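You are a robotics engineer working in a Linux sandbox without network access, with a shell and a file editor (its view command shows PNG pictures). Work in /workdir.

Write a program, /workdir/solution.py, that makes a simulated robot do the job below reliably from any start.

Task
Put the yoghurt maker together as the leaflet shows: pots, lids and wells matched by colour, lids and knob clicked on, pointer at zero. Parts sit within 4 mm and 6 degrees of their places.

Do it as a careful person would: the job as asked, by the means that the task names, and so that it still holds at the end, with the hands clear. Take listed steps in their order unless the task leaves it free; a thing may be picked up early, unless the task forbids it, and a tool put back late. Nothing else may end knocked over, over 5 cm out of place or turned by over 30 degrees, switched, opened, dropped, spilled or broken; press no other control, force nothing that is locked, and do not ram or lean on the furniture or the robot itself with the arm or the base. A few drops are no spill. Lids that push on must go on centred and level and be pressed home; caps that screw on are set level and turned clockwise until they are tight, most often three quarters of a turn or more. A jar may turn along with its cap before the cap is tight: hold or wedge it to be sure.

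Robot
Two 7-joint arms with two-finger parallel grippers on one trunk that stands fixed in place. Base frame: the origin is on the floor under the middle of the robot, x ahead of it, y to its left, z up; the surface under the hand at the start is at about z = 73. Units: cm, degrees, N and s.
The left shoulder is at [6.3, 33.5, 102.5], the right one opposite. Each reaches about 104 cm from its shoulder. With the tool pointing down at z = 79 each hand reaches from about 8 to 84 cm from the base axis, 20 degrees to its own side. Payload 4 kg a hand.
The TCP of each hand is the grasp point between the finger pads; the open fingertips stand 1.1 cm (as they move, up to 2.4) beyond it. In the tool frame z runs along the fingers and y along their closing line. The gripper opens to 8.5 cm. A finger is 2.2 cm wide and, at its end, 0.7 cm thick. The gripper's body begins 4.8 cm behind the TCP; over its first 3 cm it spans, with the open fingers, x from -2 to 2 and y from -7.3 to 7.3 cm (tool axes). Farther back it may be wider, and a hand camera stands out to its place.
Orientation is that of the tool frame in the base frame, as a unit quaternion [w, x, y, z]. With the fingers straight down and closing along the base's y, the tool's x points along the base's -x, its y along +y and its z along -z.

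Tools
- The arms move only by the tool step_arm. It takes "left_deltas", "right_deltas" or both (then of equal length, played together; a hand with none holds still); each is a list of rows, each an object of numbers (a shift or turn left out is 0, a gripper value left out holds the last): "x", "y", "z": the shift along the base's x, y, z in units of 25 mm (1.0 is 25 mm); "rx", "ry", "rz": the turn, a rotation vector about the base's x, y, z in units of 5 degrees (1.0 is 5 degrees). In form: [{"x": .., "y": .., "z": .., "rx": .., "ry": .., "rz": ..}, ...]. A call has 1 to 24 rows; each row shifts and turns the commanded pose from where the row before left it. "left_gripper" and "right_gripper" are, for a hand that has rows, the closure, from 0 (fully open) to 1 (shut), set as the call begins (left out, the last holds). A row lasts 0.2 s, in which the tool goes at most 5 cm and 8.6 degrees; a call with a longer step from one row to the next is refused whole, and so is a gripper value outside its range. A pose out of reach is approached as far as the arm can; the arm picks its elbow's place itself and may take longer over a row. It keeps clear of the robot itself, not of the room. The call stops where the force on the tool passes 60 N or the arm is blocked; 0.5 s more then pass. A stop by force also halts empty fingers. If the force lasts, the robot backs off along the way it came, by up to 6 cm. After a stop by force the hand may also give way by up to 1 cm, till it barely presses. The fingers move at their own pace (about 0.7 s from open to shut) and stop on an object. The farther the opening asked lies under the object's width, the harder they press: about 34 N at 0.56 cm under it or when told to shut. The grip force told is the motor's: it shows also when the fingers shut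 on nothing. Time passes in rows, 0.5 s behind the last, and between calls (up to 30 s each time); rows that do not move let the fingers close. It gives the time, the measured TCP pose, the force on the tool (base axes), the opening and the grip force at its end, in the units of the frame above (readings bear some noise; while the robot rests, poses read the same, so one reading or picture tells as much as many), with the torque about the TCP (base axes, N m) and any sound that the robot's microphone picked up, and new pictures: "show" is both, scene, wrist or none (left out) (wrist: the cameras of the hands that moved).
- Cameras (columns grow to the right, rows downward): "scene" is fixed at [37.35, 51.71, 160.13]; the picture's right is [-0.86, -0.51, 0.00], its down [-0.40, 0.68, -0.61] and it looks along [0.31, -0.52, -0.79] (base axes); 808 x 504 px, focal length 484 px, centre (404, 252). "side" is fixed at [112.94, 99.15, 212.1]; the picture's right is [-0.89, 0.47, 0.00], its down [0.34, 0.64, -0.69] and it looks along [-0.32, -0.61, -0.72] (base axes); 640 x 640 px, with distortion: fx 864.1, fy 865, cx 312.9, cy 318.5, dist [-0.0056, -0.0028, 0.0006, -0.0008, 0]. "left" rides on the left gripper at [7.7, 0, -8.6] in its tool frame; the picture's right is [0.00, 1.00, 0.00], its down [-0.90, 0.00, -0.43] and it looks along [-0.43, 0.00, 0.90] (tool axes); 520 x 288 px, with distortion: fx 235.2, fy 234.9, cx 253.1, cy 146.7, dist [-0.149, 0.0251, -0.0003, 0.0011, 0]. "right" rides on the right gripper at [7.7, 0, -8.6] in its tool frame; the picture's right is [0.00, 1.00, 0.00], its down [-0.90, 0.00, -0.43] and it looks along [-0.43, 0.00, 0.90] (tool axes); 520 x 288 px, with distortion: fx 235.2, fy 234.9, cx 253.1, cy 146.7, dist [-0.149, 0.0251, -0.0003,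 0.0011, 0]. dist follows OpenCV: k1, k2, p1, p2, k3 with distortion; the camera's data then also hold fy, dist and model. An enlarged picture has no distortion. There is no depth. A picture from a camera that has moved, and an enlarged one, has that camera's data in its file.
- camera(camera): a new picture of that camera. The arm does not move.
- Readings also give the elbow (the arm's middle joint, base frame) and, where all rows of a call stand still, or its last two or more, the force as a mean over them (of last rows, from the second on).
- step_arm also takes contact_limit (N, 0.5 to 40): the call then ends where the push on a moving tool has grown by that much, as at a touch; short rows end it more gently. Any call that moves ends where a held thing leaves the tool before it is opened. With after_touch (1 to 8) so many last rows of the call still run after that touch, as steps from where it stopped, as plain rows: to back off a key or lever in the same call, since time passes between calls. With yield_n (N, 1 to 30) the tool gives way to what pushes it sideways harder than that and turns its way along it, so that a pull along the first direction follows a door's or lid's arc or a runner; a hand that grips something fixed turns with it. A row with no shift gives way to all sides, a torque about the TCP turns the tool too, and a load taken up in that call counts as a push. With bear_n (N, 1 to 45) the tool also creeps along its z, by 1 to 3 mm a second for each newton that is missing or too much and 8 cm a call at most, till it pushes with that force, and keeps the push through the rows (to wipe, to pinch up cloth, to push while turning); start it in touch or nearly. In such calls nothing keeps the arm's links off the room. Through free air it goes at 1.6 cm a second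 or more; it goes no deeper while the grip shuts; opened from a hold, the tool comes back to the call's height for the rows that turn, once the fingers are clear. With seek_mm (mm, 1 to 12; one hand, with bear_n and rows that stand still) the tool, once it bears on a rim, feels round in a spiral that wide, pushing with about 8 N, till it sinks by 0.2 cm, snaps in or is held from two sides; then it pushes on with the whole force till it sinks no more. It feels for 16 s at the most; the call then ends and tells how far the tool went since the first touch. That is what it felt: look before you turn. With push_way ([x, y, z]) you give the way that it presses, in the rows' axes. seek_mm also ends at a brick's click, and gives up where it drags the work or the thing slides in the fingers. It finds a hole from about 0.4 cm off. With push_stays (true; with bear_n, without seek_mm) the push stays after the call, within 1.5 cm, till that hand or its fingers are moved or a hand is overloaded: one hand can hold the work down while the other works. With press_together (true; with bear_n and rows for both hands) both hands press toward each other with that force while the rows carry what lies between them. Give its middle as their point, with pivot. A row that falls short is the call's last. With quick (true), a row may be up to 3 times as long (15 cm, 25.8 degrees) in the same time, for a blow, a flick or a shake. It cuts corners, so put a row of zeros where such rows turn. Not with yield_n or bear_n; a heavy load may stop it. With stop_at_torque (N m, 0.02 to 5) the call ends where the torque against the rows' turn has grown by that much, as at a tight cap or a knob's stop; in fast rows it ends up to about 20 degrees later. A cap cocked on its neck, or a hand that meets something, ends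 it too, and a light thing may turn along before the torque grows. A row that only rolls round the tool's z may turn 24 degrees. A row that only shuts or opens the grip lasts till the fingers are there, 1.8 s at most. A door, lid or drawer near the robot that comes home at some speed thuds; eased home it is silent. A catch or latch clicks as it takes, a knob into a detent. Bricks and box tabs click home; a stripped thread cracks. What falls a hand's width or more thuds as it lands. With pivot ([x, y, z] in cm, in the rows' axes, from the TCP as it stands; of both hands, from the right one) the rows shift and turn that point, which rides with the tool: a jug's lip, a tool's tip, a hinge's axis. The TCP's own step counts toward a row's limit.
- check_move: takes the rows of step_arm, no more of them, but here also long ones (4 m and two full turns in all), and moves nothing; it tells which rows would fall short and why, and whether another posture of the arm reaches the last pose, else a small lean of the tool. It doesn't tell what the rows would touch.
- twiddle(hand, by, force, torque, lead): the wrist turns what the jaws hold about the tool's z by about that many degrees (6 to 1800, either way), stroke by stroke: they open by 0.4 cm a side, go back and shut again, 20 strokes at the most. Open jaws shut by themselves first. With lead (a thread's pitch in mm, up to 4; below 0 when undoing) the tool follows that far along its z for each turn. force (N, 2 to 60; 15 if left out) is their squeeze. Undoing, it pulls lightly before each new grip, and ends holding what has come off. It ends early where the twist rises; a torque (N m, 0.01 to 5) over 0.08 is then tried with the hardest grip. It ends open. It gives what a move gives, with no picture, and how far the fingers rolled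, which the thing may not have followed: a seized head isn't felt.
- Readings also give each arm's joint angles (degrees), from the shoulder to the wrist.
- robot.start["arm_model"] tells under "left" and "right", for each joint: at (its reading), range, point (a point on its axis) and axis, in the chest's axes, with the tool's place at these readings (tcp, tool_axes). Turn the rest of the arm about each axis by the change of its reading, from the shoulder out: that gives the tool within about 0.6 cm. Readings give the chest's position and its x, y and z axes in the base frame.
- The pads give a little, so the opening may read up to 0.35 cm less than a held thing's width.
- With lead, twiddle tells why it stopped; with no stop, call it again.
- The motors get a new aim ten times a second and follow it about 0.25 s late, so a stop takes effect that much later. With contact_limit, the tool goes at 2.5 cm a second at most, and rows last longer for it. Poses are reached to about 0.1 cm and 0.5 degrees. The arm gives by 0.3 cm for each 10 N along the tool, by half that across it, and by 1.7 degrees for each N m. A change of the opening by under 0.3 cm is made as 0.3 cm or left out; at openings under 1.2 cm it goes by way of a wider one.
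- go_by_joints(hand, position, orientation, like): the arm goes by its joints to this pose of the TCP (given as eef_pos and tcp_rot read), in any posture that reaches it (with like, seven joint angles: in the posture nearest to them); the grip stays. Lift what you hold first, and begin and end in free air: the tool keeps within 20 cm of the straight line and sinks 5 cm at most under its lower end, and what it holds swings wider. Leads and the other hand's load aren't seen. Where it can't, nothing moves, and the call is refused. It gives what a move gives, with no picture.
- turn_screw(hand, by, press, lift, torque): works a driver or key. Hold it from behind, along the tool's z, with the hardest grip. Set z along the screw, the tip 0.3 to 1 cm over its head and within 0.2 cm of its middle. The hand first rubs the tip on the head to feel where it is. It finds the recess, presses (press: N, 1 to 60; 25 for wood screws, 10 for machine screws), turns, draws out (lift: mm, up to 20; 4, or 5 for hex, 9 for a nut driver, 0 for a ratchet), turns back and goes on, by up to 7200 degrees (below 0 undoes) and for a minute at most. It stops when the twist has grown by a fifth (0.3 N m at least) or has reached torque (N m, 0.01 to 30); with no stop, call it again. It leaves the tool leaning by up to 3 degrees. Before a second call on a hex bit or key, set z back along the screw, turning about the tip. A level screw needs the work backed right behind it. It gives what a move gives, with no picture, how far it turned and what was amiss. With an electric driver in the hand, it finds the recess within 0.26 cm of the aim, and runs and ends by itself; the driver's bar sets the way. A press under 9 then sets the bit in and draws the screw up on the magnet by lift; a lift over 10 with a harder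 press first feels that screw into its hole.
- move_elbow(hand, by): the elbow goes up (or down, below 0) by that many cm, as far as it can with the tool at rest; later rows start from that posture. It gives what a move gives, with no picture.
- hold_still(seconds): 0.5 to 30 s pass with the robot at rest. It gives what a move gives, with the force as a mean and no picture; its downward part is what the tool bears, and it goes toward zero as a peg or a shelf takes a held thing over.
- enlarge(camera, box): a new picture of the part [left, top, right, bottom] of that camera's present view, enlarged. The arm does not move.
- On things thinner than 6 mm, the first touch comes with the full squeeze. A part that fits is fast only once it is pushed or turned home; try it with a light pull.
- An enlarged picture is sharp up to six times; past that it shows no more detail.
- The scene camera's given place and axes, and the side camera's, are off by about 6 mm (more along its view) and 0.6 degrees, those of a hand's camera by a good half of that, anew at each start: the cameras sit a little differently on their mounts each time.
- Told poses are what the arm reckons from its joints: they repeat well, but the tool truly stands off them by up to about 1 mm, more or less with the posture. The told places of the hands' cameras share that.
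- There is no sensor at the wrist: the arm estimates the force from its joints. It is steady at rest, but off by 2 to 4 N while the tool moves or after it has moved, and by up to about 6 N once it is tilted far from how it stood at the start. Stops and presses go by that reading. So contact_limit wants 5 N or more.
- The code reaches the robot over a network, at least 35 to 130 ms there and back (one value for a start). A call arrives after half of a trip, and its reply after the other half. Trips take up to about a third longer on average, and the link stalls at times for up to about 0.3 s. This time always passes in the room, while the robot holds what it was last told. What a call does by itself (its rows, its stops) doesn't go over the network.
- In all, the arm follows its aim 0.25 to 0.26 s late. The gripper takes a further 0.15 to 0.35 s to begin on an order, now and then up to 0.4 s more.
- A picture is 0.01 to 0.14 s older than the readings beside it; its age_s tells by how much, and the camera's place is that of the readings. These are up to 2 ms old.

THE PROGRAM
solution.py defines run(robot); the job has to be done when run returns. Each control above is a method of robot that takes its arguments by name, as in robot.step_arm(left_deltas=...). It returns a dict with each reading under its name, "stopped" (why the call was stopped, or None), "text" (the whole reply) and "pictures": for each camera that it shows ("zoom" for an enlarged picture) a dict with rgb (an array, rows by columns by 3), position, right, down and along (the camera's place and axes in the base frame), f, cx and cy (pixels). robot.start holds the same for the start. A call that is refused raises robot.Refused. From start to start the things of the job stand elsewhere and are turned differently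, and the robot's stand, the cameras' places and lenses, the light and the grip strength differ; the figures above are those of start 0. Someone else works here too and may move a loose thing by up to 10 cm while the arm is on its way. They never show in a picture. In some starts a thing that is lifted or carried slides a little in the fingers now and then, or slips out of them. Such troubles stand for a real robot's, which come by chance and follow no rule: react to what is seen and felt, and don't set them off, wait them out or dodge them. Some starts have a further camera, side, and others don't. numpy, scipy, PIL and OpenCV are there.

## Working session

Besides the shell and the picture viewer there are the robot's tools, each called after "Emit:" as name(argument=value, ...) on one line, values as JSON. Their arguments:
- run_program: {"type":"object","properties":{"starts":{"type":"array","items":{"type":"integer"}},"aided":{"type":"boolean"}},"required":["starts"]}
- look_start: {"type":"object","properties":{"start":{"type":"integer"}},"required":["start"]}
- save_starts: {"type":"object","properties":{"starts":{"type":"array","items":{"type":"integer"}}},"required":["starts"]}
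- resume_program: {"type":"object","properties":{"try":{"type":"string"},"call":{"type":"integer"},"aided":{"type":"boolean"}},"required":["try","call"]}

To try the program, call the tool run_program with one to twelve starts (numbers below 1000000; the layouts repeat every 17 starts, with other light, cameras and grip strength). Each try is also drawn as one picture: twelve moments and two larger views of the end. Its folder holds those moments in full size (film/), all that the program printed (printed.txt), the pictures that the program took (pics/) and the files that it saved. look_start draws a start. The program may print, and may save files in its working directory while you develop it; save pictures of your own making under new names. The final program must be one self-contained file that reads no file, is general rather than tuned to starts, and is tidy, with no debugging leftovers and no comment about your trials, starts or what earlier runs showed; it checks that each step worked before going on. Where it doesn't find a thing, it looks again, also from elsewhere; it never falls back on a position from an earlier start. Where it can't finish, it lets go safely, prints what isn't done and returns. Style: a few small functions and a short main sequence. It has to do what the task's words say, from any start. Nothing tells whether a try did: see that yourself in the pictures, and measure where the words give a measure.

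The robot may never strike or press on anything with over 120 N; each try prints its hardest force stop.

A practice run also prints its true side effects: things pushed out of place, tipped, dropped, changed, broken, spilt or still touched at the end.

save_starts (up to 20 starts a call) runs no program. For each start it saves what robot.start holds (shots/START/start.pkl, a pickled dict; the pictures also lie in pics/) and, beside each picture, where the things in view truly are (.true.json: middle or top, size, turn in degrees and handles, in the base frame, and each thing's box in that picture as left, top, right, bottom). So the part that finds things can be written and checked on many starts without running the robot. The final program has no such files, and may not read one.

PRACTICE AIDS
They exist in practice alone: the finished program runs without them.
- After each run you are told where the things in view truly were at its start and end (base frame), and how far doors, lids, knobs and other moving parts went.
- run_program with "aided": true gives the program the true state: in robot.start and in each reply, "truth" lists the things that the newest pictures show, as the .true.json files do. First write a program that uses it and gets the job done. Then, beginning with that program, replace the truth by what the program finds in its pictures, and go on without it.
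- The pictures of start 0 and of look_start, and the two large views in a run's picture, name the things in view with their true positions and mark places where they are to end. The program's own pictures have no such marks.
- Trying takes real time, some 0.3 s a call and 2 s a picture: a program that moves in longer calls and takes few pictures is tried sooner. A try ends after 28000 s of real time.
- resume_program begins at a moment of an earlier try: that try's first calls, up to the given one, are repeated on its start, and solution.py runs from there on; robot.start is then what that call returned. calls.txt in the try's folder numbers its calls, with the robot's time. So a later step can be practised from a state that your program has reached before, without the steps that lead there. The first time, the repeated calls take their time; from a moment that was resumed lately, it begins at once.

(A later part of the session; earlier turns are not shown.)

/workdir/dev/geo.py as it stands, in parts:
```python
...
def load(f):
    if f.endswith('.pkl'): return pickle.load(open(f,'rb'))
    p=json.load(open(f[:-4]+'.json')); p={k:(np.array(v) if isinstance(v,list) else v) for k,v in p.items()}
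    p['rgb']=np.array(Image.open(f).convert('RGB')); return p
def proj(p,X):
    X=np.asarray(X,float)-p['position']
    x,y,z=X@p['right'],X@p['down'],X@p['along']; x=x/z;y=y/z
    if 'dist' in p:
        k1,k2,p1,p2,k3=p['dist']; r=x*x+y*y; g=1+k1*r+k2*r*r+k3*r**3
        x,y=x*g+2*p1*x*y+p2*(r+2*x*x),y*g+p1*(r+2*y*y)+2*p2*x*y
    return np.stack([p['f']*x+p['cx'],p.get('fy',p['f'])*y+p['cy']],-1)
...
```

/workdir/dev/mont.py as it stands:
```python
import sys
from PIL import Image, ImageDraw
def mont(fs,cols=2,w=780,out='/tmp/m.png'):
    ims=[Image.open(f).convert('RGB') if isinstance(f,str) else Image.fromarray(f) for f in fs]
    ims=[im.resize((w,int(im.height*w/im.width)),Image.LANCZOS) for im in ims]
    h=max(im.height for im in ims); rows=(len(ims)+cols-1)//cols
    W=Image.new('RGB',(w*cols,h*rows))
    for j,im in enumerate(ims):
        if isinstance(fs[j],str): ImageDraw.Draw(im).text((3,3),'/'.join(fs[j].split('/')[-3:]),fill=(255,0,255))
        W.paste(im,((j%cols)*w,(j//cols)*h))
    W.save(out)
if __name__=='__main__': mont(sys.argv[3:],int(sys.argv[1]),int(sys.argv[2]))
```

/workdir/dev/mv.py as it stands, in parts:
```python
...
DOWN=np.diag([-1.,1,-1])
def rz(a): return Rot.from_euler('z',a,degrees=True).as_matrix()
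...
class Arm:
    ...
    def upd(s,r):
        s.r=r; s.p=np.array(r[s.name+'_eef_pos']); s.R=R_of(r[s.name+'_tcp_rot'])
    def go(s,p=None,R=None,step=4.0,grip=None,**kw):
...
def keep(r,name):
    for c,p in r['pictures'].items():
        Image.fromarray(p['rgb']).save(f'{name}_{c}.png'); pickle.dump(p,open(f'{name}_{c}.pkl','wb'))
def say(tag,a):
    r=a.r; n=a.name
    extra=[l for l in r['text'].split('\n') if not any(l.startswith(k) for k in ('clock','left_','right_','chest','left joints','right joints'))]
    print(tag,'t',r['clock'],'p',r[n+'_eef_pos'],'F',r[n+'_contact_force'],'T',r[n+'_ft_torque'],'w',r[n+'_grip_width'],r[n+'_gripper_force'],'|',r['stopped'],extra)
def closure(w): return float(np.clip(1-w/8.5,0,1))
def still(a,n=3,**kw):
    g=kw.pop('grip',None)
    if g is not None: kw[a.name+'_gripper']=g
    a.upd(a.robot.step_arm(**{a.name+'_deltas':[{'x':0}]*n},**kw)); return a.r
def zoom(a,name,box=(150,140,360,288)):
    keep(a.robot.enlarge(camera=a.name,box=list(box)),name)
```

```bash
cd /workdir; head -14 runs/005_start3/printed.txt | cut -c1-200; cat > /tmp/a.py <<'E'
import sys; sys.path.insert(0,'dev')
from geo import *; from mont import mont
ims=[]
for i in range(4):
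    try: p=load(f'runs/005_start3/h{i}_zoom.pkl')
    except: continue
    R,P=p['R'],p['P']; ax=R[:,0] if i in(0,3) else R[:,1]
    s=20; a=np.arange(-14,14,1/s); z=np.arange(-30,4,1/s)
    Z,A=np.meshgrid(z,a,indexing='ij')
    uv=proj(p,P+A[...,None]*ax+Z[...,None]*R[:,2]).astype('f4')
    im=cv2.remap(p['rgb'],uv[...,0],uv[...,1],cv2.INTER_CUBIC)
    im=(255*(im/255.)**.7).astype('u1')
    ov=im.copy()
    for k in range(-14,15,2): cv2.line(ov,((k+14)*s,0),((k+14)*s,999),(0,255,255)); cv2.putText(im,str(k),((k+14)*s,12),0,.4,(255,0,255))
    for k in range(-30,5,2): cv2.line(ov,(0,(k+30)*s),(999,(k+30)*s),(0,255,255)); cv2.putText(im,str(k),(0,(k+30)*s),0,.4,(255,0,255))
    ims.append(cv2.addWeighted(im,.75,ov,.25,0))
mont(ims,2,560)
E
python /tmp/a.py
```

```text
[-0.24594462 -0.84424582 -0.47619348]
0.9999999999999999
pose t 9.9 p [49.98, 29.99, 100.04] F [0.7, 0.5, -1.2] T [-0.04, -0.13, -0.05] w 8.51 0.2 | None []
[62.9, 30.0, 60.4, 97.2, 2.6, 62.0, 7.8]
0.9999999999999998
pose t 15.2 p [49.97, 30.02, 100.05] F [1.1, 1.5, 0.6] T [-0.27, 0.08, 0.05] w 8.51 0.0 | None []
[71.1, 43.5, 84.9, 97.5, -19.1, 65.3, -61.0]
0.9999999999999998
pose t 17.8 p [49.97, 29.98, 100.03] F [0.3, 1.4, -0.7] T [-0.22, -0.19, 0.05] w 5.31 0.0 | None []
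[70.9, 42.7, 83.7, 97.5, -17.9, 64.9, -62.2]
1.0
pose t 23.4 p [50.02, 30.03, 99.96] F [0.5, 1.6, 2.7] T [-0.42, -0.04, 0.12] w 3.04 0.0 | None []
[70.0, 60.2, 104.8, 97.3, -39.9, 77.2, -130.4]
{'stopped': None, 'text': 'left hand would fall short: row 2, 3 (row 2: joint 4 at its end (1 is at the shoulder); short by 7.6 cm and 0.0 degrees; no clear posture reaches the last pose from here)', 
```

View /tmp/m.png

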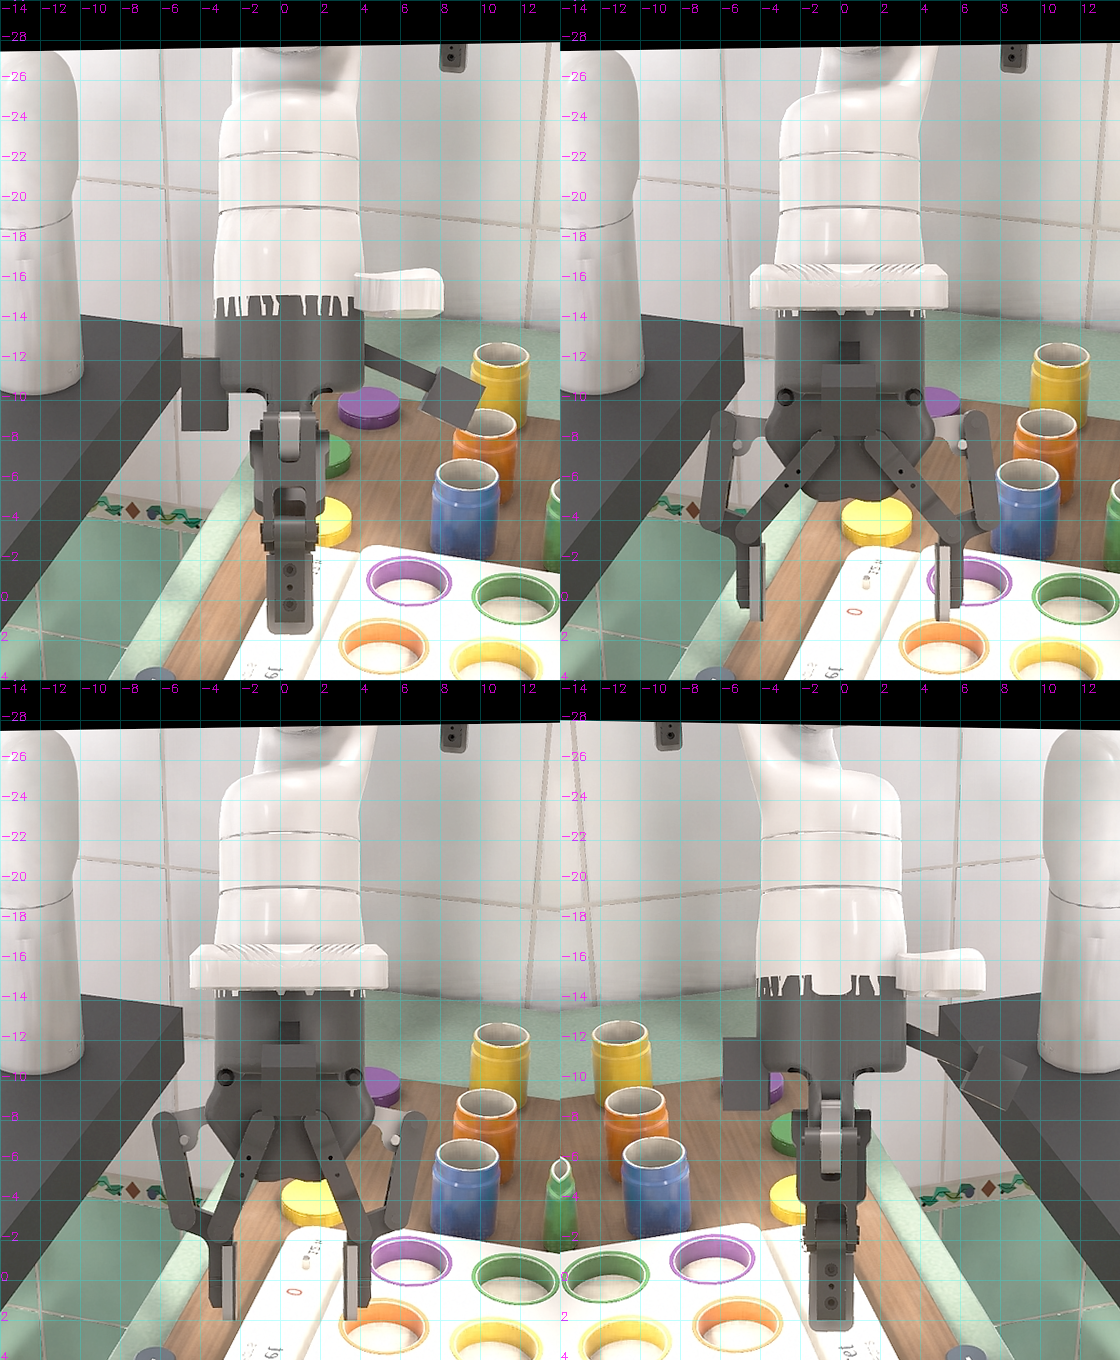

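```bash
cd /workdir; cat >> dev/mv.py <<'E'
def tr(r,*names):
    for t in r['truth']:
        if any(n in t['name'] for n in names): print('    ',t['name'],t['centre'],t['yaw'],t['tilt'],t['foot_top_z'])
E
cat dev/mv.py > solution.py; cat >> solution.py <<'E'
def run(robot):
    L,A=Arm(robot,'left'),Arm(robot,'right')
    A.go([45,-40,108],DOWN)
    L.go([34.5,10.4,86],DOWN,grip=closure(5)); zoom(L,'a',(200,80,310,170))
    L.go([34.5,10.4,77.2],DOWN); 
    still(L,1,grip=1); say('shut',L); zoom(L,'b',(190,130,320,240))
    L.go([34.5,10.4,84],DOWN)
    R=rz(17)@DOWN
    L.go([42,-2.5,84],R); L.go([42,-2.5,82],R); L.go([42,-2.5,82],R); say('over',L); zoom(L,'c',(190,110,320,240))
    L.go([42,-2.5,79],R,step=.2,contact_limit=6); say('touch',L); tr(robot.camera(camera='left'),'knob')
    for f in (8,14,20,26,32):
        still(L,5,bear_n=f); say(f'bear{f}',L)
    tr(robot.camera(camera='left'),'knob')
    for k in range(4):
        L.upd(robot.step_arm(left_deltas=[{'rz':-1}]+[{'x':0}]*4,bear_n=25)); say('turn',L); tr(robot.camera(camera='left'),'knob')
    still(L,1,grip=closure(4.5)); say('open',L)
    L.go([42,-2.5,88],DOWN); say('up',L); zoom(L,'d',(190,80,320,200)); tr(robot.camera(camera='left'),'knob')
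    still(L,3); say('still',L)
    # cover
    R=rz(16)@DOWN
    L.go([54.3,48.3,100],R,grip=closure(6)); zoom(L,'e',(100,0,420,288))
    L.go([54.3,48.3,92],R);zoom(L,'f',(150,60,360,220))
    L.go([54.3,48.3,85.7],R); say('down',L)
    still(L,1,grip=1); say('shut',L);zoom(L,'g')
    L.go([54.3,48.3,98],R); say('lift',L); tr(robot.camera(camera='left'),'cover')
    L.go([53.4,5.5,98],DOWN);L.go([53.4,5.5,92],DOWN,show='wrist'); keep(L.r,'h'); tr(L.r,'cover')
    L.go([53.4,5.5,86],DOWN,step=.3,contact_limit=6); say('touch',L)
    still(L,1,grip=closure(5)); say('open',L)
    L.go([53.4,5.5,102],DOWN,show='wrist'); keep(L.r,'i'); tr(L.r,'cover')
E
```

```text
(no output)
```

Emit:
run_program(starts=[3], aided=true)

```text
start 3: the program ran to its end; ended at 54 s after 46 calls; force stops 0; side effects: none; picture: runs/006_start3/film.png
truly, at the start (base frame, cm): yoghurt pot middle [60.5, -23.0, 77.9], turned -90.0 degrees; yoghurt pot middle [50.6, -35.6, 77.9], turned 93.0 degrees; yoghurt pot middle [60.5, -14.5, 77.9], turned -90.0 degrees; yoghurt pot middle [51.5, -14.5, 77.9], turned -90.0 degrees; yoghurt pot middle [51.5, -23.0, 77.9], turned -90.0 degrees; yoghurt pot middle [60.7, -34.8, 77.9], turned -143.0 degrees; clear cover middle [54.3, 48.3, 79.7], turned 106.0 degrees; pot lid middle [44.4, 24.7, 75.2], turned -90.0 degrees; pot lid middle [39.5, -13.7, 75.2], turned 50.0 degrees; pot lid middle [36.9, -23.8, 75.2], turned 33.0 degrees; pot lid middle [53.3, 24.7, 75.2], turned -90.0 degrees; pot lid middle [62.2, 24.7, 75.2], turned -90.0 degrees; pot lid middle [39.1, -33.4, 75.2], turned -46.0 degrees; timer knob middle [34.5, 10.4, 75.4], turned -87.0 degrees; yoghurt maker base middle [51.1, 5.5, 76.7], turned -90.0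 degrees; yoghurt maker board middle [50.0, 5.5, 73.7], turned -90.0 degrees
truly, at the end (base frame, cm): yoghurt pot middle [60.5, -23.0, 77.9], turned -90.0 degrees; yoghurt pot middle [50.6, -35.6, 77.9], turned 93.0 degrees; yoghurt pot middle [60.5, -14.5, 77.9], turned -90.0 degrees; yoghurt pot middle [51.5, -14.5, 77.9], turned -90.0 degrees; yoghurt pot middle [51.5, -23.0, 77.9], turned -90.0 degrees; yoghurt pot middle [60.7, -34.8, 77.9], turned -143.0 degrees; clear cover middle [53.5, 5.6, 82.3], turned 90.0 degrees; pot lid middle [44.4, 24.7, 75.2], turned -90.0 degrees; pot lid middle [39.5, -13.7, 75.2], turned 50.0 degrees; pot lid middle [36.9, -23.8, 75.2], turned 33.0 degrees; pot lid middle [53.3, 24.7, 75.2], turned -90.0 degrees; pot lid middle [62.2, 24.7, 75.2], turned -90.0 degrees; pot lid middle [39.1, -33.4, 75.2], turned -46.0 degrees; timer knob middle [42.3, -3.2, 78.6], turned -95.0 degrees; yoghurt maker base middle [51.1, 5.5, 76.7], turned -90.0 degrees; yoghurt maker board middle [50.0, 5.5, 73.7], turned -90.0 degrees
8 t 14.5 p [42.01, -2.45, 80.79] F [-1.4, 3.6, 8.6] T [-0.24, 0.01, 0.1] w 2.97 44.5 | None []
bear14 t 16.1 p [42.0, -2.45, 80.79] F [-3.2, 4.8, 14.6] T [-0.2, -0.08, 0.06] w 2.97 44.9 | None []
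bear20 t 17.7 p [42.0, -2.46, 80.79] F [-4.3, 6.0, 20.2] T [-0.14, -0.03, 0.06] w 2.97 44.5 | None []
bear26 t 19.3 p [42.01, -2.49, 80.76] F [-5.5, 7.4, 25.7] T [-0.09, -0.01, 0.1] w 2.97 44.5 | None []
bear32 t 20.9 p [42.07, -2.52, 80.62] F [-6.7, 9.0, 30.1] T [0.0, 0.02, 0.13] w 2.97 45.1 | None []
     timer knob [42.0, -2.5, 79.0] -71.0 1 [78.1, 80.0]
turn t 22.5 p [42.09, -2.57, 80.6] F [-6.3, 6.9, 26.2] T [0.07, -0.22, 0.18] w 2.97 44.8 | None []
     timer knob [42.0, -2.6, 79.0] -75.0 1 [78.1, 80.0]
turn t 24.2 p [42.14, -2.65, 80.61] F [-4.1, 6.5, 24.5] T [-0.34, 0.03, 0.22] w 2.97 44.7 | None []
     timer knob [42.1, -2.7, 79.0] -81.0 1 [78.1, 80.0]
turn t 25.9 p [42.15, -2.72, 80.59] F [-2.2, 1.2, 23.7] T [0.46, 0.3, 0.36] w 2.97 45.2 | None []
     timer knob [42.1, -2.7, 79.0] -86.0 1 [78.1, 80.0]
turn t 27.6 p [42.16, -2.77, 80.57] F [-3.4, 1.0, 24.9] T [0.44, 0.06, 0.33] w 2.97 45.1 | None []
     timer knob [42.1, -2.8, 79.0] -91.0 1 [78.1, 80.0]
open t 29.4 p [42.17, -2.77, 80.58] F [0.0, -1.1, 0.6] T [0.22, -0.06, 0.15] w 4.53 0.1 | None []
up t 30.5 p [41.83, -2.18, 86.61] F [0.1, 0.5, 0.0] T [-0.16, -0.1, 0.16] w 4.53 0.1 | None []
     timer knob [42.3, -3.2, 78.6] -95.0 29 [76.8, 80.5]
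still t 32.0 p [41.83, -2.19, 86.57] F [0.1, 0.5, 0.1] T [-0.18, -0.1, 0.16] w 4.53 0.0 | None []
down t 39.6 p [54.34, 48.28, 85.72] F [-0.2, 0.2, 0.2] T [-0.24, -0.07, 0.09] w 6.05 0.1 | None []
shut t 41.0 p [54.31, 48.35, 85.71] F [-0.7, 0.0, 0.9] T [-0.24, -0.31, 0.04] w 3.2 44.7 | None []
lift t 42.6 p [54.28, 48.29, 97.92] F [0.0, -0.2, -2.9] T [-0.02, 0.0, 0.18] w 3.2 44.8 | None []
     clear cover [54.3, 48.3, 91.9] 105.0 0 [86.7, 97.1]
     clear cover [53.4, 5.5, 86.0] 89.0 0 [80.8, 91.3]
touch t 50.4 p [53.48, 5.55, 88.3] F [0.0, 0.2, -2.3] T [-0.01, 0.07, 0.33] w 3.2 44.7 | stopped in row 16 (left hand): the force on the tool changed by as much as was asked; the commanded pose now lies on the row's line, as far along as the tool got ["stopped in row 16 (left hand): the force on the tool changed by as much as was asked; the commanded pose now lies on the row's line, as far along as the tool got"]
open t 51.8 p [53.49, 5.55, 88.3] F [-0.1, -0.4, 0.3] T [0.01, 0.14, 0.31] w 4.99 0.0 | None []
     clear cover [53.5, 5.6, 82.3] 90.0 0 [77.1, 87.5]
```

```bash
cd /workdir/runs/006_start3; head -26 printed.txt | cut -c1-200; python ../../dev/mont.py 3 520 {a,b,c,d,e,f,g}_zoom.png h_left.png i_left.png
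```

```text
shut t 6.0 p [34.54, 10.45, 77.21] F [0.0, -1.3, -1.3] T [0.18, -0.05, 0.24] w 2.97 45.2 | None []
over t 10.2 p [42.03, -2.51, 82.03] F [-0.7, 1.2, -1.0] T [-0.27, -0.28, 0.28] w 2.97 45.1 | None []
touch t 12.8 p [42.01, -2.45, 80.79] F [0.1, 1.9, 1.3] T [-0.32, -0.04, 0.08] w 2.97 44.6 | stopped in row 9 (left hand): the force on the tool changed by as much as was asked; the commanded pose now 
     timer knob [42.0, -2.5, 79.0] -70.0 0 [78.1, 80.0]
bear8 t 14.5 p [42.01, -2.45, 80.79] F [-1.4, 3.6, 8.6] T [-0.24, 0.01, 0.1] w 2.97 44.5 | None []
bear14 t 16.1 p [42.0, -2.45, 80.79] F [-3.2, 4.8, 14.6] T [-0.2, -0.08, 0.06] w 2.97 44.9 | None []
bear20 t 17.7 p [42.0, -2.46, 80.79] F [-4.3, 6.0, 20.2] T [-0.14, -0.03, 0.06] w 2.97 44.5 | None []
bear26 t 19.3 p [42.01, -2.49, 80.76] F [-5.5, 7.4, 25.7] T [-0.09, -0.01, 0.1] w 2.97 44.5 | None []
bear32 t 20.9 p [42.07, -2.52, 80.62] F [-6.7, 9.0, 30.1] T [0.0, 0.02, 0.13] w 2.97 45.1 | None []
     timer knob [42.0, -2.5, 79.0] -71.0 1 [78.1, 80.0]
turn t 22.5 p [42.09, -2.57, 80.6] F [-6.3, 6.9, 26.2] T [0.07, -0.22, 0.18] w 2.97 44.8 | None []
     timer knob [42.0, -2.6, 79.0] -75.0 1 [78.1, 80.0]
turn t 24.2 p [42.14, -2.65, 80.61] F [-4.1, 6.5, 24.5] T [-0.34, 0.03, 0.22] w 2.97 44.7 | None []
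     timer knob [42.1, -2.7, 79.0] -81.0 1 [78.1, 80.0]
turn t 25.9 p [42.15, -2.72, 80.59] F [-2.2, 1.2, 23.7] T [0.46, 0.3, 0.36] w 2.97 45.2 | None []
     timer knob [42.1, -2.7, 79.0] -86.0 1 [78.1, 80.0]
turn t 27.6 p [42.16, -2.77, 80.57] F [-3.4, 1.0, 24.9] T [0.44, 0.06, 0.33] w 2.97 45.1 | None []
     timer knob [42.1, -2.8, 79.0] -91.0 1 [78.1, 80.0]
open t 29.4 p [42.17, -2.77, 80.58] F [0.0, -1.1, 0.6] T [0.22, -0.06, 0.15] w 4.53 0.1 | None []
up t 30.5 p [41.83, -2.18, 86.61] F [0.1, 0.5, 0.0] T [-0.16, -0.1, 0.16] w 4.53 0.1 | None []
     timer knob [42.3, -3.2, 78.6] -95.0 29 [76.8, 80.5]
still t 32.0 p [41.83, -2.19, 86.57] F [0.1, 0.5, 0.1] T [-0.18, -0.1, 0.16] w 4.53 0.0 | None []
down t 39.6 p [54.34, 48.28, 85.72] F [-0.2, 0.2, 0.2] T [-0.24, -0.07, 0.09] w 6.05 0.1 | None []
shut t 41.0 p [54.31, 48.35, 85.71] F [-0.7, 0.0, 0.9] T [-0.24, -0.31, 0.04] w 3.2 44.7 | None []
lift t 42.6 p [54.28, 48.29, 97.92] F [0.0, -0.2, -2.9] T [-0.02, 0.0, 0.18] w 3.2 44.8 | None []
     clear cover [54.3, 48.3, 91.9] 105.0 0 [86.7, 97.1]
```

View /tmp/m.png

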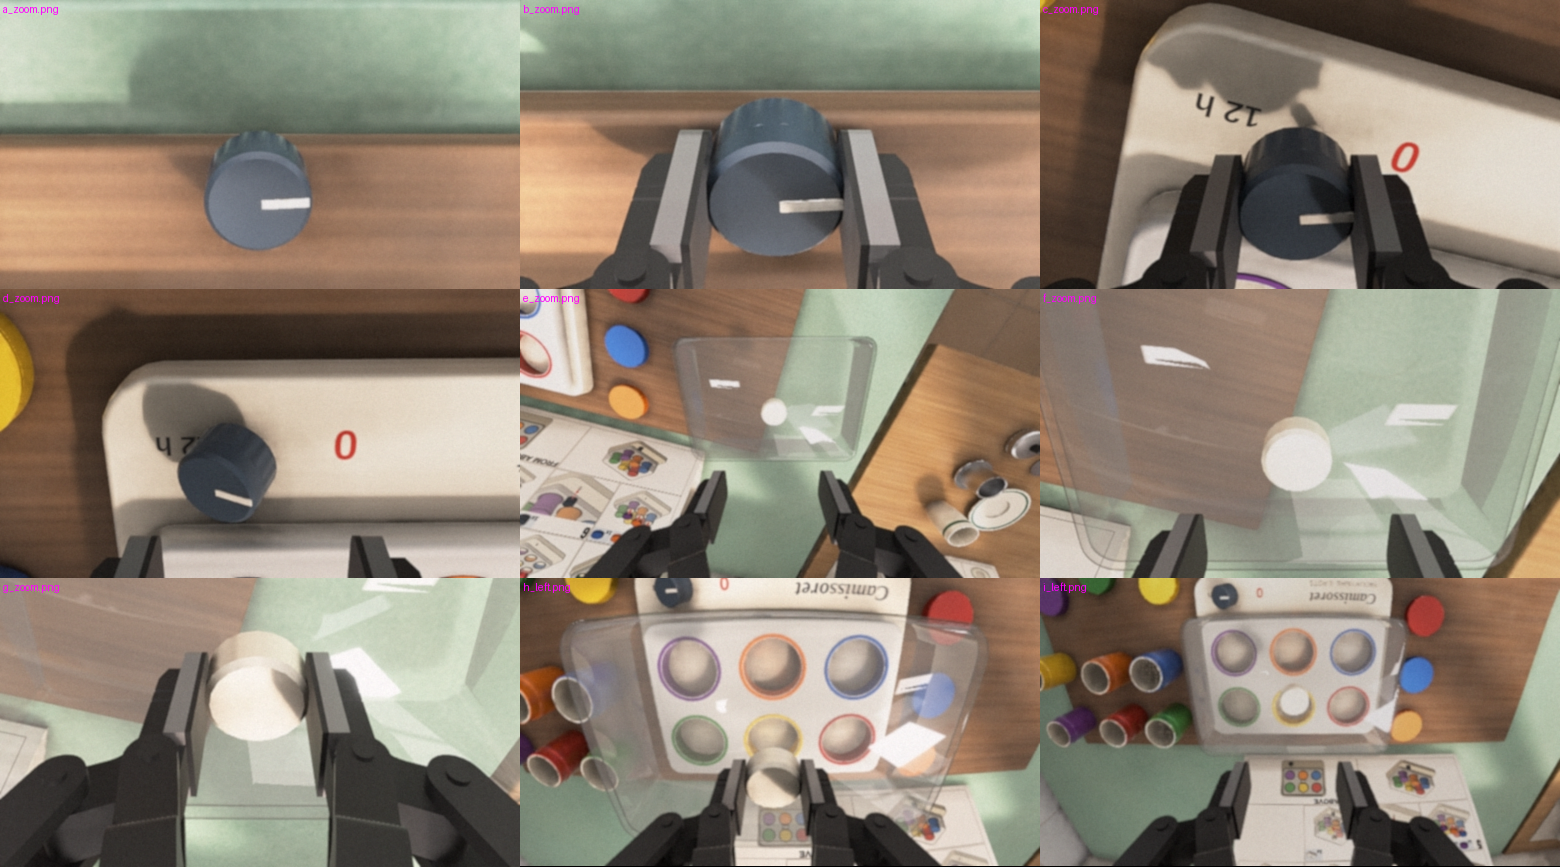

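```bash
cd /workdir; cat dev/mv.py > solution.py; cat >> solution.py <<'E'
def run(robot):
    L,A=Arm(robot,'left'),Arm(robot,'right')
    A.go([45,-40,108],DOWN)
    L.go([34.5,10.4,86],DOWN,grip=closure(5))
    L.go([34.5,10.4,77.2],DOWN); 
    still(L,1,grip=1); say('shut',L)
    L.go([34.5,10.4,84],DOWN)
    R=rz(27)@DOWN; S=[41.85,-2.0]
    L.go([*S,84],R); L.go([*S,82],R); L.go([*S,82],R); say('over',L)
    L.go([*S,79],R,step=.2,contact_limit=6); say('touch',L); tr(robot.camera(camera='left'),'knob')
    for f in (8,14,20,26,32):
        still(L,5,bear_n=f); say(f'bear{f}',L)
    tr(robot.camera(camera='left'),'knob')
    for k in range(7):
        L.upd(robot.step_arm(left_deltas=[{'rz':-1}]+[{'x':0}]*4,bear_n=25)); say('turn',L); tr(robot.camera(camera='left'),'knob')
    still(L,1,grip=closure(4.5)); say('open',L)
    L.go([*S,88],DOWN); say('up',L); zoom(L,'d',(190,80,320,200)); tr(robot.camera(camera='left'),'knob')
E
```

```text
(no output)
```

Emit:
run_program(starts=[3], aided=true)

```text
start 3: the program ran to its end; ended at 36 s after 34 calls; force stops 0; side effects: none; picture: runs/007_start3/film.png
truly, at the start (base frame, cm): yoghurt pot middle [60.5, -23.0, 77.9], turned -90.0 degrees; yoghurt pot middle [50.6, -35.6, 77.9], turned 93.0 degrees; yoghurt pot middle [60.5, -14.5, 77.9], turned -90.0 degrees; yoghurt pot middle [51.5, -14.5, 77.9], turned -90.0 degrees; yoghurt pot middle [51.5, -23.0, 77.9], turned -90.0 degrees; yoghurt pot middle [60.7, -34.8, 77.9], turned -143.0 degrees; clear cover middle [54.3, 48.3, 79.7], turned 106.0 degrees; pot lid middle [44.4, 24.7, 75.2], turned -90.0 degrees; pot lid middle [39.5, -13.7, 75.2], turned 50.0 degrees; pot lid middle [36.9, -23.8, 75.2], turned 33.0 degrees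; pot lid middle [53.3, 24.7, 75.2], turned -90.0 degrees; pot lid middle [62.2, 24.7, 75.2], turned -90.0 degrees; pot lid middle [39.1, -33.4, 75.2], turned -46.0 degrees; timer knob middle [34.5, 10.4, 75.4], turned -87.0 degrees; yoghurt maker base middle [51.1, 5.5, 76.7], turned -90.0 degrees; yoghurt maker board middle [50.0, 5.5, 73.7], turned -90.0 degrees
truly, at the end (base frame, cm): yoghurt pot middle [60.5, -23.0, 77.9], turned -90.0 degrees; yoghurt pot middle [50.6, -35.6, 77.9], turned 93.0 degrees; yoghurt pot middle [60.5, -14.5, 77.9], turned -90.0 degrees; yoghurt pot middle [51.5, -14.5, 77.9], turned -90.0 degrees; yoghurt pot middle [51.5, -23.0, 77.9], turned -90.0 degrees; yoghurt pot middle [60.7, -34.8, 77.9], turned -143.0 degrees; clear cover middle [54.3, 48.3, 79.7], turned 106.0 degrees; pot lid middle [44.4, 24.7, 75.2], turned -90.0 degrees; pot lid middle [39.5, -13.7, 75.2], turned 50.0 degrees; pot lid middle [36.9, -23.8, 75.2], turned 33.0 degrees; pot lid middle [53.3, 24.7, 75.2], turned -90.0 degrees; pot lid middle [62.2, 24.7, 75.2], turned -90.0 degrees; pot lid middle [39.1, -33.4, 75.2], turned -46.0 degrees; timer knob middle [41.9, -2.0, 78.2], turned -95.0 degrees; yoghurt maker base middle [51.1, 5.5, 76.7], turned -90.0 degrees; yoghurt maker board middle [50.0, 5.5, 73.7], turned -90.0 degrees
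 []
over t 9.8 p [41.86, -2.05, 82.02] F [-0.4, 0.5, -0.9] T [-0.14, 0.08, 0.21] w 2.97 45.2 | None []
touch t 12.4 p [41.9, -2.01, 80.58] F [0.0, -0.8, 0.1] T [0.22, -0.08, 0.15] w 2.97 44.8 | stopped in row 10 (left hand): the force on the tool changed by as much as was asked; the commanded pose now lies on the row's line, as far along as the tool got ["stopped in row 10 (left hand): the force on the tool changed by as much as was asked; the commanded pose now lies on the row's line, as far along as the tool got"]
     timer knob [41.9, -2.0, 78.8] -60.0 0 [77.9, 79.8]
bear8 t 14.1 p [41.94, -2.03, 80.54] F [0.4, 1.1, 2.0] T [-0.12, -0.08, 0.07] w 2.97 44.6 | None []
bear14 t 15.7 p [41.93, -1.99, 79.93] F [-0.6, 4.8, 12.9] T [0.0, -0.02, 0.19] w 2.97 45.2 | None []
bear20 t 17.3 p [41.92, -1.97, 79.85] F [-1.8, 7.4, 20.0] T [0.04, 0.29, 0.33] w 2.97 44.4 | None ['heard: snap']
bear26 t 18.9 p [41.93, -1.99, 79.76] F [-3.0, 9.0, 26.8] T [0.06, 0.34, 0.28] w 2.97 44.2 | None []
bear32 t 20.5 p [41.94, -1.98, 79.47] F [-6.2, 10.6, 30.8] T [-0.06, 0.11, 0.24] w 2.97 44.7 | None []
     timer knob [41.9, -2.0, 78.1] -62.0 0 [77.1, 79.0]
turn t 22.2 p [41.94, -1.99, 79.45] F [-3.0, 6.3, 23.8] T [0.18, 0.21, 0.39] w 2.97 45.1 | None []
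     timer knob [41.9, -2.0, 78.1] -66.0 0 [77.1, 79.0]
turn t 23.8 p [41.95, -2.0, 79.45] F [-2.3, 6.2, 25.2] T [0.29, 0.37, 0.29] w 2.97 44.3 | None []
     timer knob [41.9, -2.0, 78.1] -71.0 0 [77.1, 79.0]
turn t 25.5 p [41.94, -2.0, 79.45] F [-3.0, 6.0, 24.8] T [0.19, 0.37, 0.28] w 2.97 44.8 | None []
     timer knob [41.9, -2.0, 78.1] -75.0 0 [77.1, 79.0]
turn t 27.2 p [41.94, -2.01, 79.45] F [-4.8, 6.2, 25.5] T [0.22, -0.01, 0.48] w 2.97 45.1 | None []
     timer knob [41.9, -2.0, 78.1] -80.0 0 [77.1, 79.0]
turn t 28.9 p [41.97, -2.05, 79.43] F [-3.6, 7.6, 25.3] T [-0.17, 0.2, 0.61] w 2.97 45.3 | None ['heard: pop']
     timer knob [41.9, -2.0, 78.1] -85.0 0 [77.1, 79.0]
turn t 30.6 p [41.95, -2.06, 79.43] F [-3.3, 5.9, 25.0] T [-0.13, 0.17, 0.41] w 2.97 44.5 | None []
     timer knob [41.9, -2.1, 78.1] -90.0 0 [77.1, 79.0]
turn t 32.2 p [41.95, -2.06, 79.43] F [-4.0, 5.0, 25.0] T [0.2, 0.01, 0.4] w 2.97 44.8 | None []
     timer knob [41.9, -2.1, 78.1] -95.0 0 [77.1, 79.0]
open t 34.5 p [41.93, -2.04, 79.55] F [1.6, 1.1, -0.3] T [-0.13, 0.27, 0.18] w 4.53 0.1 | None []
up t 35.7 p [41.78, -1.96, 86.71] F [-0.8, 0.8, -0.3] T [-0.42, -0.21, 0.13] w 4.53 0.0 | None []
     timer knob [41.9, -2.0, 78.2] -95.0 0 [77.2, 79.1]
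```

```bash
cd /workdir/runs/007_start3; head -10 printed.txt | cut -c1-160
```

```text
shut t 5.8 p [34.53, 10.39, 77.23] F [-0.8, -1.1, -1.7] T [0.07, -0.22, 0.28] w 2.97 45.0 | None []
over t 9.8 p [41.86, -2.05, 82.02] F [-0.4, 0.5, -0.9] T [-0.14, 0.08, 0.21] w 2.97 45.2 | None []
touch t 12.4 p [41.9, -2.01, 80.58] F [0.0, -0.8, 0.1] T [0.22, -0.08, 0.15] w 2.97 44.8 | stopped in row 10 (left hand): the force on the tool changed by as mu
     timer knob [41.9, -2.0, 78.8] -60.0 0 [77.9, 79.8]
bear8 t 14.1 p [41.94, -2.03, 80.54] F [0.4, 1.1, 2.0] T [-0.12, -0.08, 0.07] w 2.97 44.6 | None []
bear14 t 15.7 p [41.93, -1.99, 79.93] F [-0.6, 4.8, 12.9] T [0.0, -0.02, 0.19] w 2.97 45.2 | None []
bear20 t 17.3 p [41.92, -1.97, 79.85] F [-1.8, 7.4, 20.0] T [0.04, 0.29, 0.33] w 2.97 44.4 | None ['heard: snap']
bear26 t 18.9 p [41.93, -1.99, 79.76] F [-3.0, 9.0, 26.8] T [0.06, 0.34, 0.28] w 2.97 44.2 | None []
bear32 t 20.5 p [41.94, -1.98, 79.47] F [-6.2, 10.6, 30.8] T [-0.06, 0.11, 0.24] w 2.97 44.7 | None []
     timer knob [41.9, -2.0, 78.1] -62.0 0 [77.1, 79.0]
```

```bash
cd /workdir; cat > dev/collect.py <<'E'
import numpy as np, pickle
from scipy.spatial.transform import Rotation as Rot
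UP=np.array([0,0,1.])
def unit(v): return v/np.linalg.norm(v,axis=-1,keepdims=True)
def turn(v): return Rot.from_rotvec(v,degrees=True).as_matrix()
def heading(a): return np.array([np.cos(np.radians(a)),np.sin(np.radians(a)),0])
def bearing(v): return np.degrees(np.arctan2(v[...,1],v[...,0]))
def wrap(a): return (a+180)%360-180
def frame(lean,yaw):
    return turn(np.cross(lean,UP))@turn(UP*yaw)@np.diag([1.,-1,-1])
def lean_yaw(R):
    z=R[:,2]; s=np.hypot(z[0],z[1]); lean=np.array([z[0],z[1],0])/max(s,1e-9)*np.degrees(np.arctan2(s,-z[2]))
    return lean,bearing(turn(np.cross(UP,lean))@R[:,0])
class Arm:
    def __init__(s,robot,name):
        s.robot,s.name=robot,name; m=robot.start['arm_model'][name]
        s.shoulder=np.array(robot.start['chest position'])+np.array(m['point'][1])
        s.roll_sign=np.sign(m['axis'][6][2]); s.read(robot.start)
    def read(s,r):
        s.r=r; q=r[s.name+'_tcp_rot']; s.p=np.array(r[s.name+'_eef_pos']); s.R=Rot.from_quat([*q[1:],q[0]]).as_matrix(); return r
    def move(s,p,R,step=4.5,**kw):
        l0,y0=lean_yaw(s.R); l1,y1=lean_yaw(R)
        a0=bearing(s.p-31*s.R[:,2]-s.shoulder)+s.roll_sign*s.r[s.name+'_joint angles'][6]; y0=a0+wrap(y0-a0)
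        a1=bearing(p-31*R[:,2]-s.shoulder); y1=a1+wrap(y1-a1)
        n=int(max(np.linalg.norm(p-s.p)/step,(np.linalg.norm(l1-l0)+abs(y1-y0))/8))+1
        Rs=[frame(l0+(l1-l0)*t,y0+(y1-y0)*t) for t in np.linspace(0,1,n+1)]
        rows=[dict(zip('x y z rx ry rz'.split(),np.r_[(p-s.p)/n/2.5,Rot.from_matrix(b@a.T).as_rotvec(degrees=True)/5].tolist())) for a,b in zip(Rs,Rs[1:])]
        for i in range(0,n,24): s.read(s.robot.step_arm(**{s.name+'_deltas':rows[i:i+24]},**kw))
        print(s.name,np.round(p),'err %.2f %.2f'%(np.linalg.norm(s.p-p),np.degrees(Rot.from_matrix(R@s.R.T).magnitude())),s.r[s.name+'_joint angles'],s.r[s.name+'_elbow'],s.r['stopped'])
    def aim(s,target,side,roll,dist=19):
        d=target-s.shoulder; az=bearing(d)
        R=frame(heading(az)*np.interp(np.hypot(*d[:2]),[35,85],[-5,45])+heading(az+90)*side,az+roll)
        s.move(target-dist*R[:,2],R)
    def snap(s,tag,target=None,size=8):
        if target is None: r=s.robot.camera(camera=s.name); p=r['pictures'][s.name]
        else:
            X=s.R.T@(target-s.p)-[7.7,0,-8.6]; z=X@[-.43,0,.9]; x=X[1]/z; y=X@[-.9,0,-.43]/z; g=1-.149*(x*x+y*y)
            u,v=253+235*x*g,147+235*y*g; h=235*size/z
            r=s.robot.enlarge(camera=s.name,box=[max(u-h,0),max(v-h,0),min(u+h,520),min(v+h,288)]); p=r['pictures']['zoom']
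        LOG.append(dict(p,tag=tag,hand=s.name,P=s.p,R=s.R,w=s.r[s.name+'_grip_width'],truth=r['truth']))
LOG=[]
def run(robot):
    L,A=Arm(robot,'left'),Arm(robot,'right')
    def park(a): a.move(a.shoulder*[0,1.15,0]+[42,0,110],frame(UP*0,0))
    for a in (L,A): a.move(np.r_[a.p[:2],110],a.R); park(a)
    truth={(t['name'],tuple(t['centre'])):t for t in robot.start['truth']}
    for a,s in ((A,-1),(L,1)):
        for x,y,tilt in ((50,42,45),(62,42,15),(62,14,15),(50,14,45)):
            a.move(np.array([x,s*y,106.]),frame(heading(0)*tilt,0)); a.snap('survey')
            truth.update({(t['name'],tuple(t['centre'])):t for t in LOG[-1]['truth']})
        base=np.array([t['centre'] for t in truth.values() if 'base' in t['name']][0])+[2.3,0,2.3]
        for side,roll in ((-20,60),(-20,-60),(0,0),(20,60),(20,-60)):
            a.aim(base,side,roll,22); a.snap('base',base,10)
        for t in sorted(truth.values(),key=lambda t:t['centre'][1]*s):
            c=np.array(t['centre'])
            if t['name'] in ('yoghurt pot','pot lid','timer knob','clear cover') and (c[1]>base[1]-5)==(s>0):
                cov='cover' in t['name']
                for side in (-20,20):
                    a.aim(c+[0,0,4*cov],side,0,24 if cov else 19); a.snap((t['name'],tuple(c)),c,16 if cov else 4 if 'knob' in t['name'] else 7)
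        a.move(np.r_[a.p[:2],105],a.R); park(a)
    pickle.dump(LOG,open('log.pkl','wb'))
E
cp dev/collect.py solution.py
```

```text
(no output)
```

Emit:
run_program(starts=[0], aided=true)

```text
start 0: the program ran to its end; ended at 138 s after 100 calls; force stops 0; side effects: none; picture: runs/008_start0/film.png
truly, at the start (base frame, cm): yoghurt pot middle [78.6, -34.9, 77.9], turned 106.0 degrees; yoghurt pot middle [67.9, -59.3, 75.7], turned -180.0 degrees; yoghurt pot middle [86.8, -31.1, 76.4], turned 29.0 degrees; yoghurt pot middle [66.5, -29.5, 77.9], turned -90.0 degrees; yoghurt pot middle [68.7, -38.1, 77.9], turned 146.0 degrees; yoghurt pot middle [80.9, -46.6, 77.9], turned -173.0 degrees; clear cover middle [61.7, 26.8, 79.7], turned -180.0 degrees; pot lid middle [59.4, 9.7, 75.2], turned -90.0 degrees; pot lid middle [58.0, -27.8, 75.2], turned -99.0 degrees; pot lid middle [58.2, -38.7, 75.2], turned -69.0 degrees; pot lid middle [68.3, 9.7, 75.2], turned -90.0 degrees; pot lid middle [77.2, 9.7, 75.2], turned -90.0 degrees; pot lid middle [55.4, -51.4, 75.2], turned -167.0 degrees; timer knob middle [48.8, -6.1, 75.4], turned -111.0 degrees; yoghurt maker base middle [66.1, -9.5, 76.7], turned -90.0 degrees; yoghurt maker board middle [65.0, -9.5, 73.7], turned -90.0 degrees
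truly, at the end (base frame, cm): yoghurt pot middle [78.6, -34.9, 77.9], turned 106.0 degrees; yoghurt pot middle [67.9, -59.3, 75.7], turned -180.0 degrees; yoghurt pot middle [86.8, -31.1, 76.4], turned 29.0 degrees; yoghurt pot middle [66.5, -29.5, 77.9], turned -90.0 degrees; yoghurt pot middle [68.7, -38.1, 77.9], turned 146.0 degrees; yoghurt pot middle [80.9, -46.6, 77.9], turned -173.0 degrees; clear cover middle [61.7, 26.8, 79.7], turned -180.0 degrees; pot lid middle [59.4, 9.7, 75.2], turned -90.0 degrees; pot lid middle [58.0, -27.8, 75.2], turned -99.0 degrees; pot lid middle [58.2, -38.7, 75.2], turned -69.0 degrees; pot lid middle [68.3, 9.7, 75.2], turned -90.0 degrees; pot lid middle [77.2, 9.7, 75.2], turned -90.0 degrees; pot lid middle [55.4, -51.4, 75.2], turned -167.0 degrees; timer knob middle [48.8, -6.1, 75.4], turned -111.0 degrees
r 0.18 0.55 [-54.7, 36.0, -18.1, 93.8, -28.6, 35.2, 40.2] [19.71, -53.38, 136.59] None
right [ 58. -62. 105.] err 0.12 0.44 [-52.5, 26.6, -14.5, 81.5, -24.9, 54.7, 29.2] [16.89, -48.2, 140.19] None
right [ 42. -39. 110.] err 0.08 0.38 [-25.0, 7.7, -18.9, 88.8, 2.8, 83.8, 6.0] [10.71, -35.8, 144.2] None
left [ 50.  42. 106.] err 0.03 0.25 [14.5, -5.8, 34.0, 126.5, -36.3, 19.0, 51.1] [2.39, 34.58, 144.41] None
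left [ 62.  42. 106.] err 0.08 0.42 [-0.9, 25.0, 15.7, 74.3, -10.8, 67.1, 17.0] [24.0, 33.81, 140.5] None
left [ 62.  14. 106.] err 0.09 0.40 [29.3, 29.1, 13.4, 67.5, -1.5, 69.8, -17.9] [24.19, 23.4, 139.21] None
left [ 50.  14. 106.] err 0.09 0.16 [62.6, 2.8, 23.5, 119.3, 53.6, 32.3, -79.4] [7.6, 31.3, 144.49] None
left [62.  3. 96.] err 0.09 0.29 [-3.8, 36.7, -27.4, 91.9, -29.4, 29.5, -17.5] [30.83, 35.19, 136.39] None
left [62.  3. 96.] err 0.09 0.32 [-17.1, 45.3, -53.9, 91.1, 14.6, 27.3, 66.8] [33.99, 42.48, 132.4] None
left [58. -2. 97.] err 0.10 0.51 [30.7, 26.8, -4.5, 98.2, 4.9, 19.4, -3.9] [22.5, 23.8, 140.1] None
left [54. -8. 96.] err 0.11 0.39 [83.4, 39.4, 47.5, 94.3, 0.0, 25.8, -76.2] [9.8, 6.2, 134.71] None
left [54. -8. 96.] err 0.09 0.29 [65.8, 33.4, 17.7, 93.7, 39.3, 31.5, 11.6] [16.09, 11.9, 137.5] None
left [49.  3. 92.] err 0.13 0.43 [7.7, 31.9, -19.9, 96.2, -20.5, 44.5, 32.4] [28.0, 30.6, 138.3] None
left [40. -7. 92.] err 0.20 0.38 [73.8, 29.9, 15.5, 98.0, 24.2, 44.5, -34.6] [12.4, 12.9, 138.9] None
left [57. 18. 92.] err 0.30 0.80 [-9.0, 31.6, -17.0, 97.1, -23.2, 43.3, 35.5] [27.51, 36.98, 138.41] None
left [51.  6. 92.] err 0.16 0.16 [57.7, 30.5, 19.7, 98.4, 21.4, 42.8, -32.0] [18.0, 15.09, 138.6] None
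left [63. 19. 91.] err 0.12 0.32 [-16.8, 37.6, -27.0, 94.4, -19.4, 33.3, 33.0] [30.19, 40.91, 135.99] None
left [58.  7. 91.] err 0.08 0.57 [60.5, 36.2, 31.6, 97.4, 14.9, 30.8, -28.0] [18.89, 11.5, 136.19] None
left [69. 19. 90.] err 0.03 0.45 [-23.4, 46.2, -38.4, 92.3, -7.0, 20.6, 26.0] [33.29, 45.62, 131.9] None
left [65.  7. 90.] err 0.12 0.20 [57.9, 42.7, 34.8, 95.3, 17.7, 19.7, -33.6] [21.79, 8.89, 133.19] None
left [ 56.  36. 105.] err 0.13 0.46 [-23.1, 21.2, -7.3, 84.5, -23.7, 68.8, 30.8] [19.7, 39.4, 141.69] None
left [ 54.  20. 105.] err 0.06 0.50 [36.5, 21.0, 9.1, 84.6, 22.6, 68.9, -28.9] [18.51, 24.41, 141.69] None
left [ 54.  19. 105.] err 0.13 0.16 [36.6, 21.3, 9.0, 85.0, 22.7, 68.3, -29.2] [18.71, 24.3, 141.7] None
left [ 42.  38. 110.] err 0.06 0.47 [6.1, 6.6, 17.5, 89.7, -2.3, 83.7, 11.7] [11.12, 32.99, 144.3] None
```

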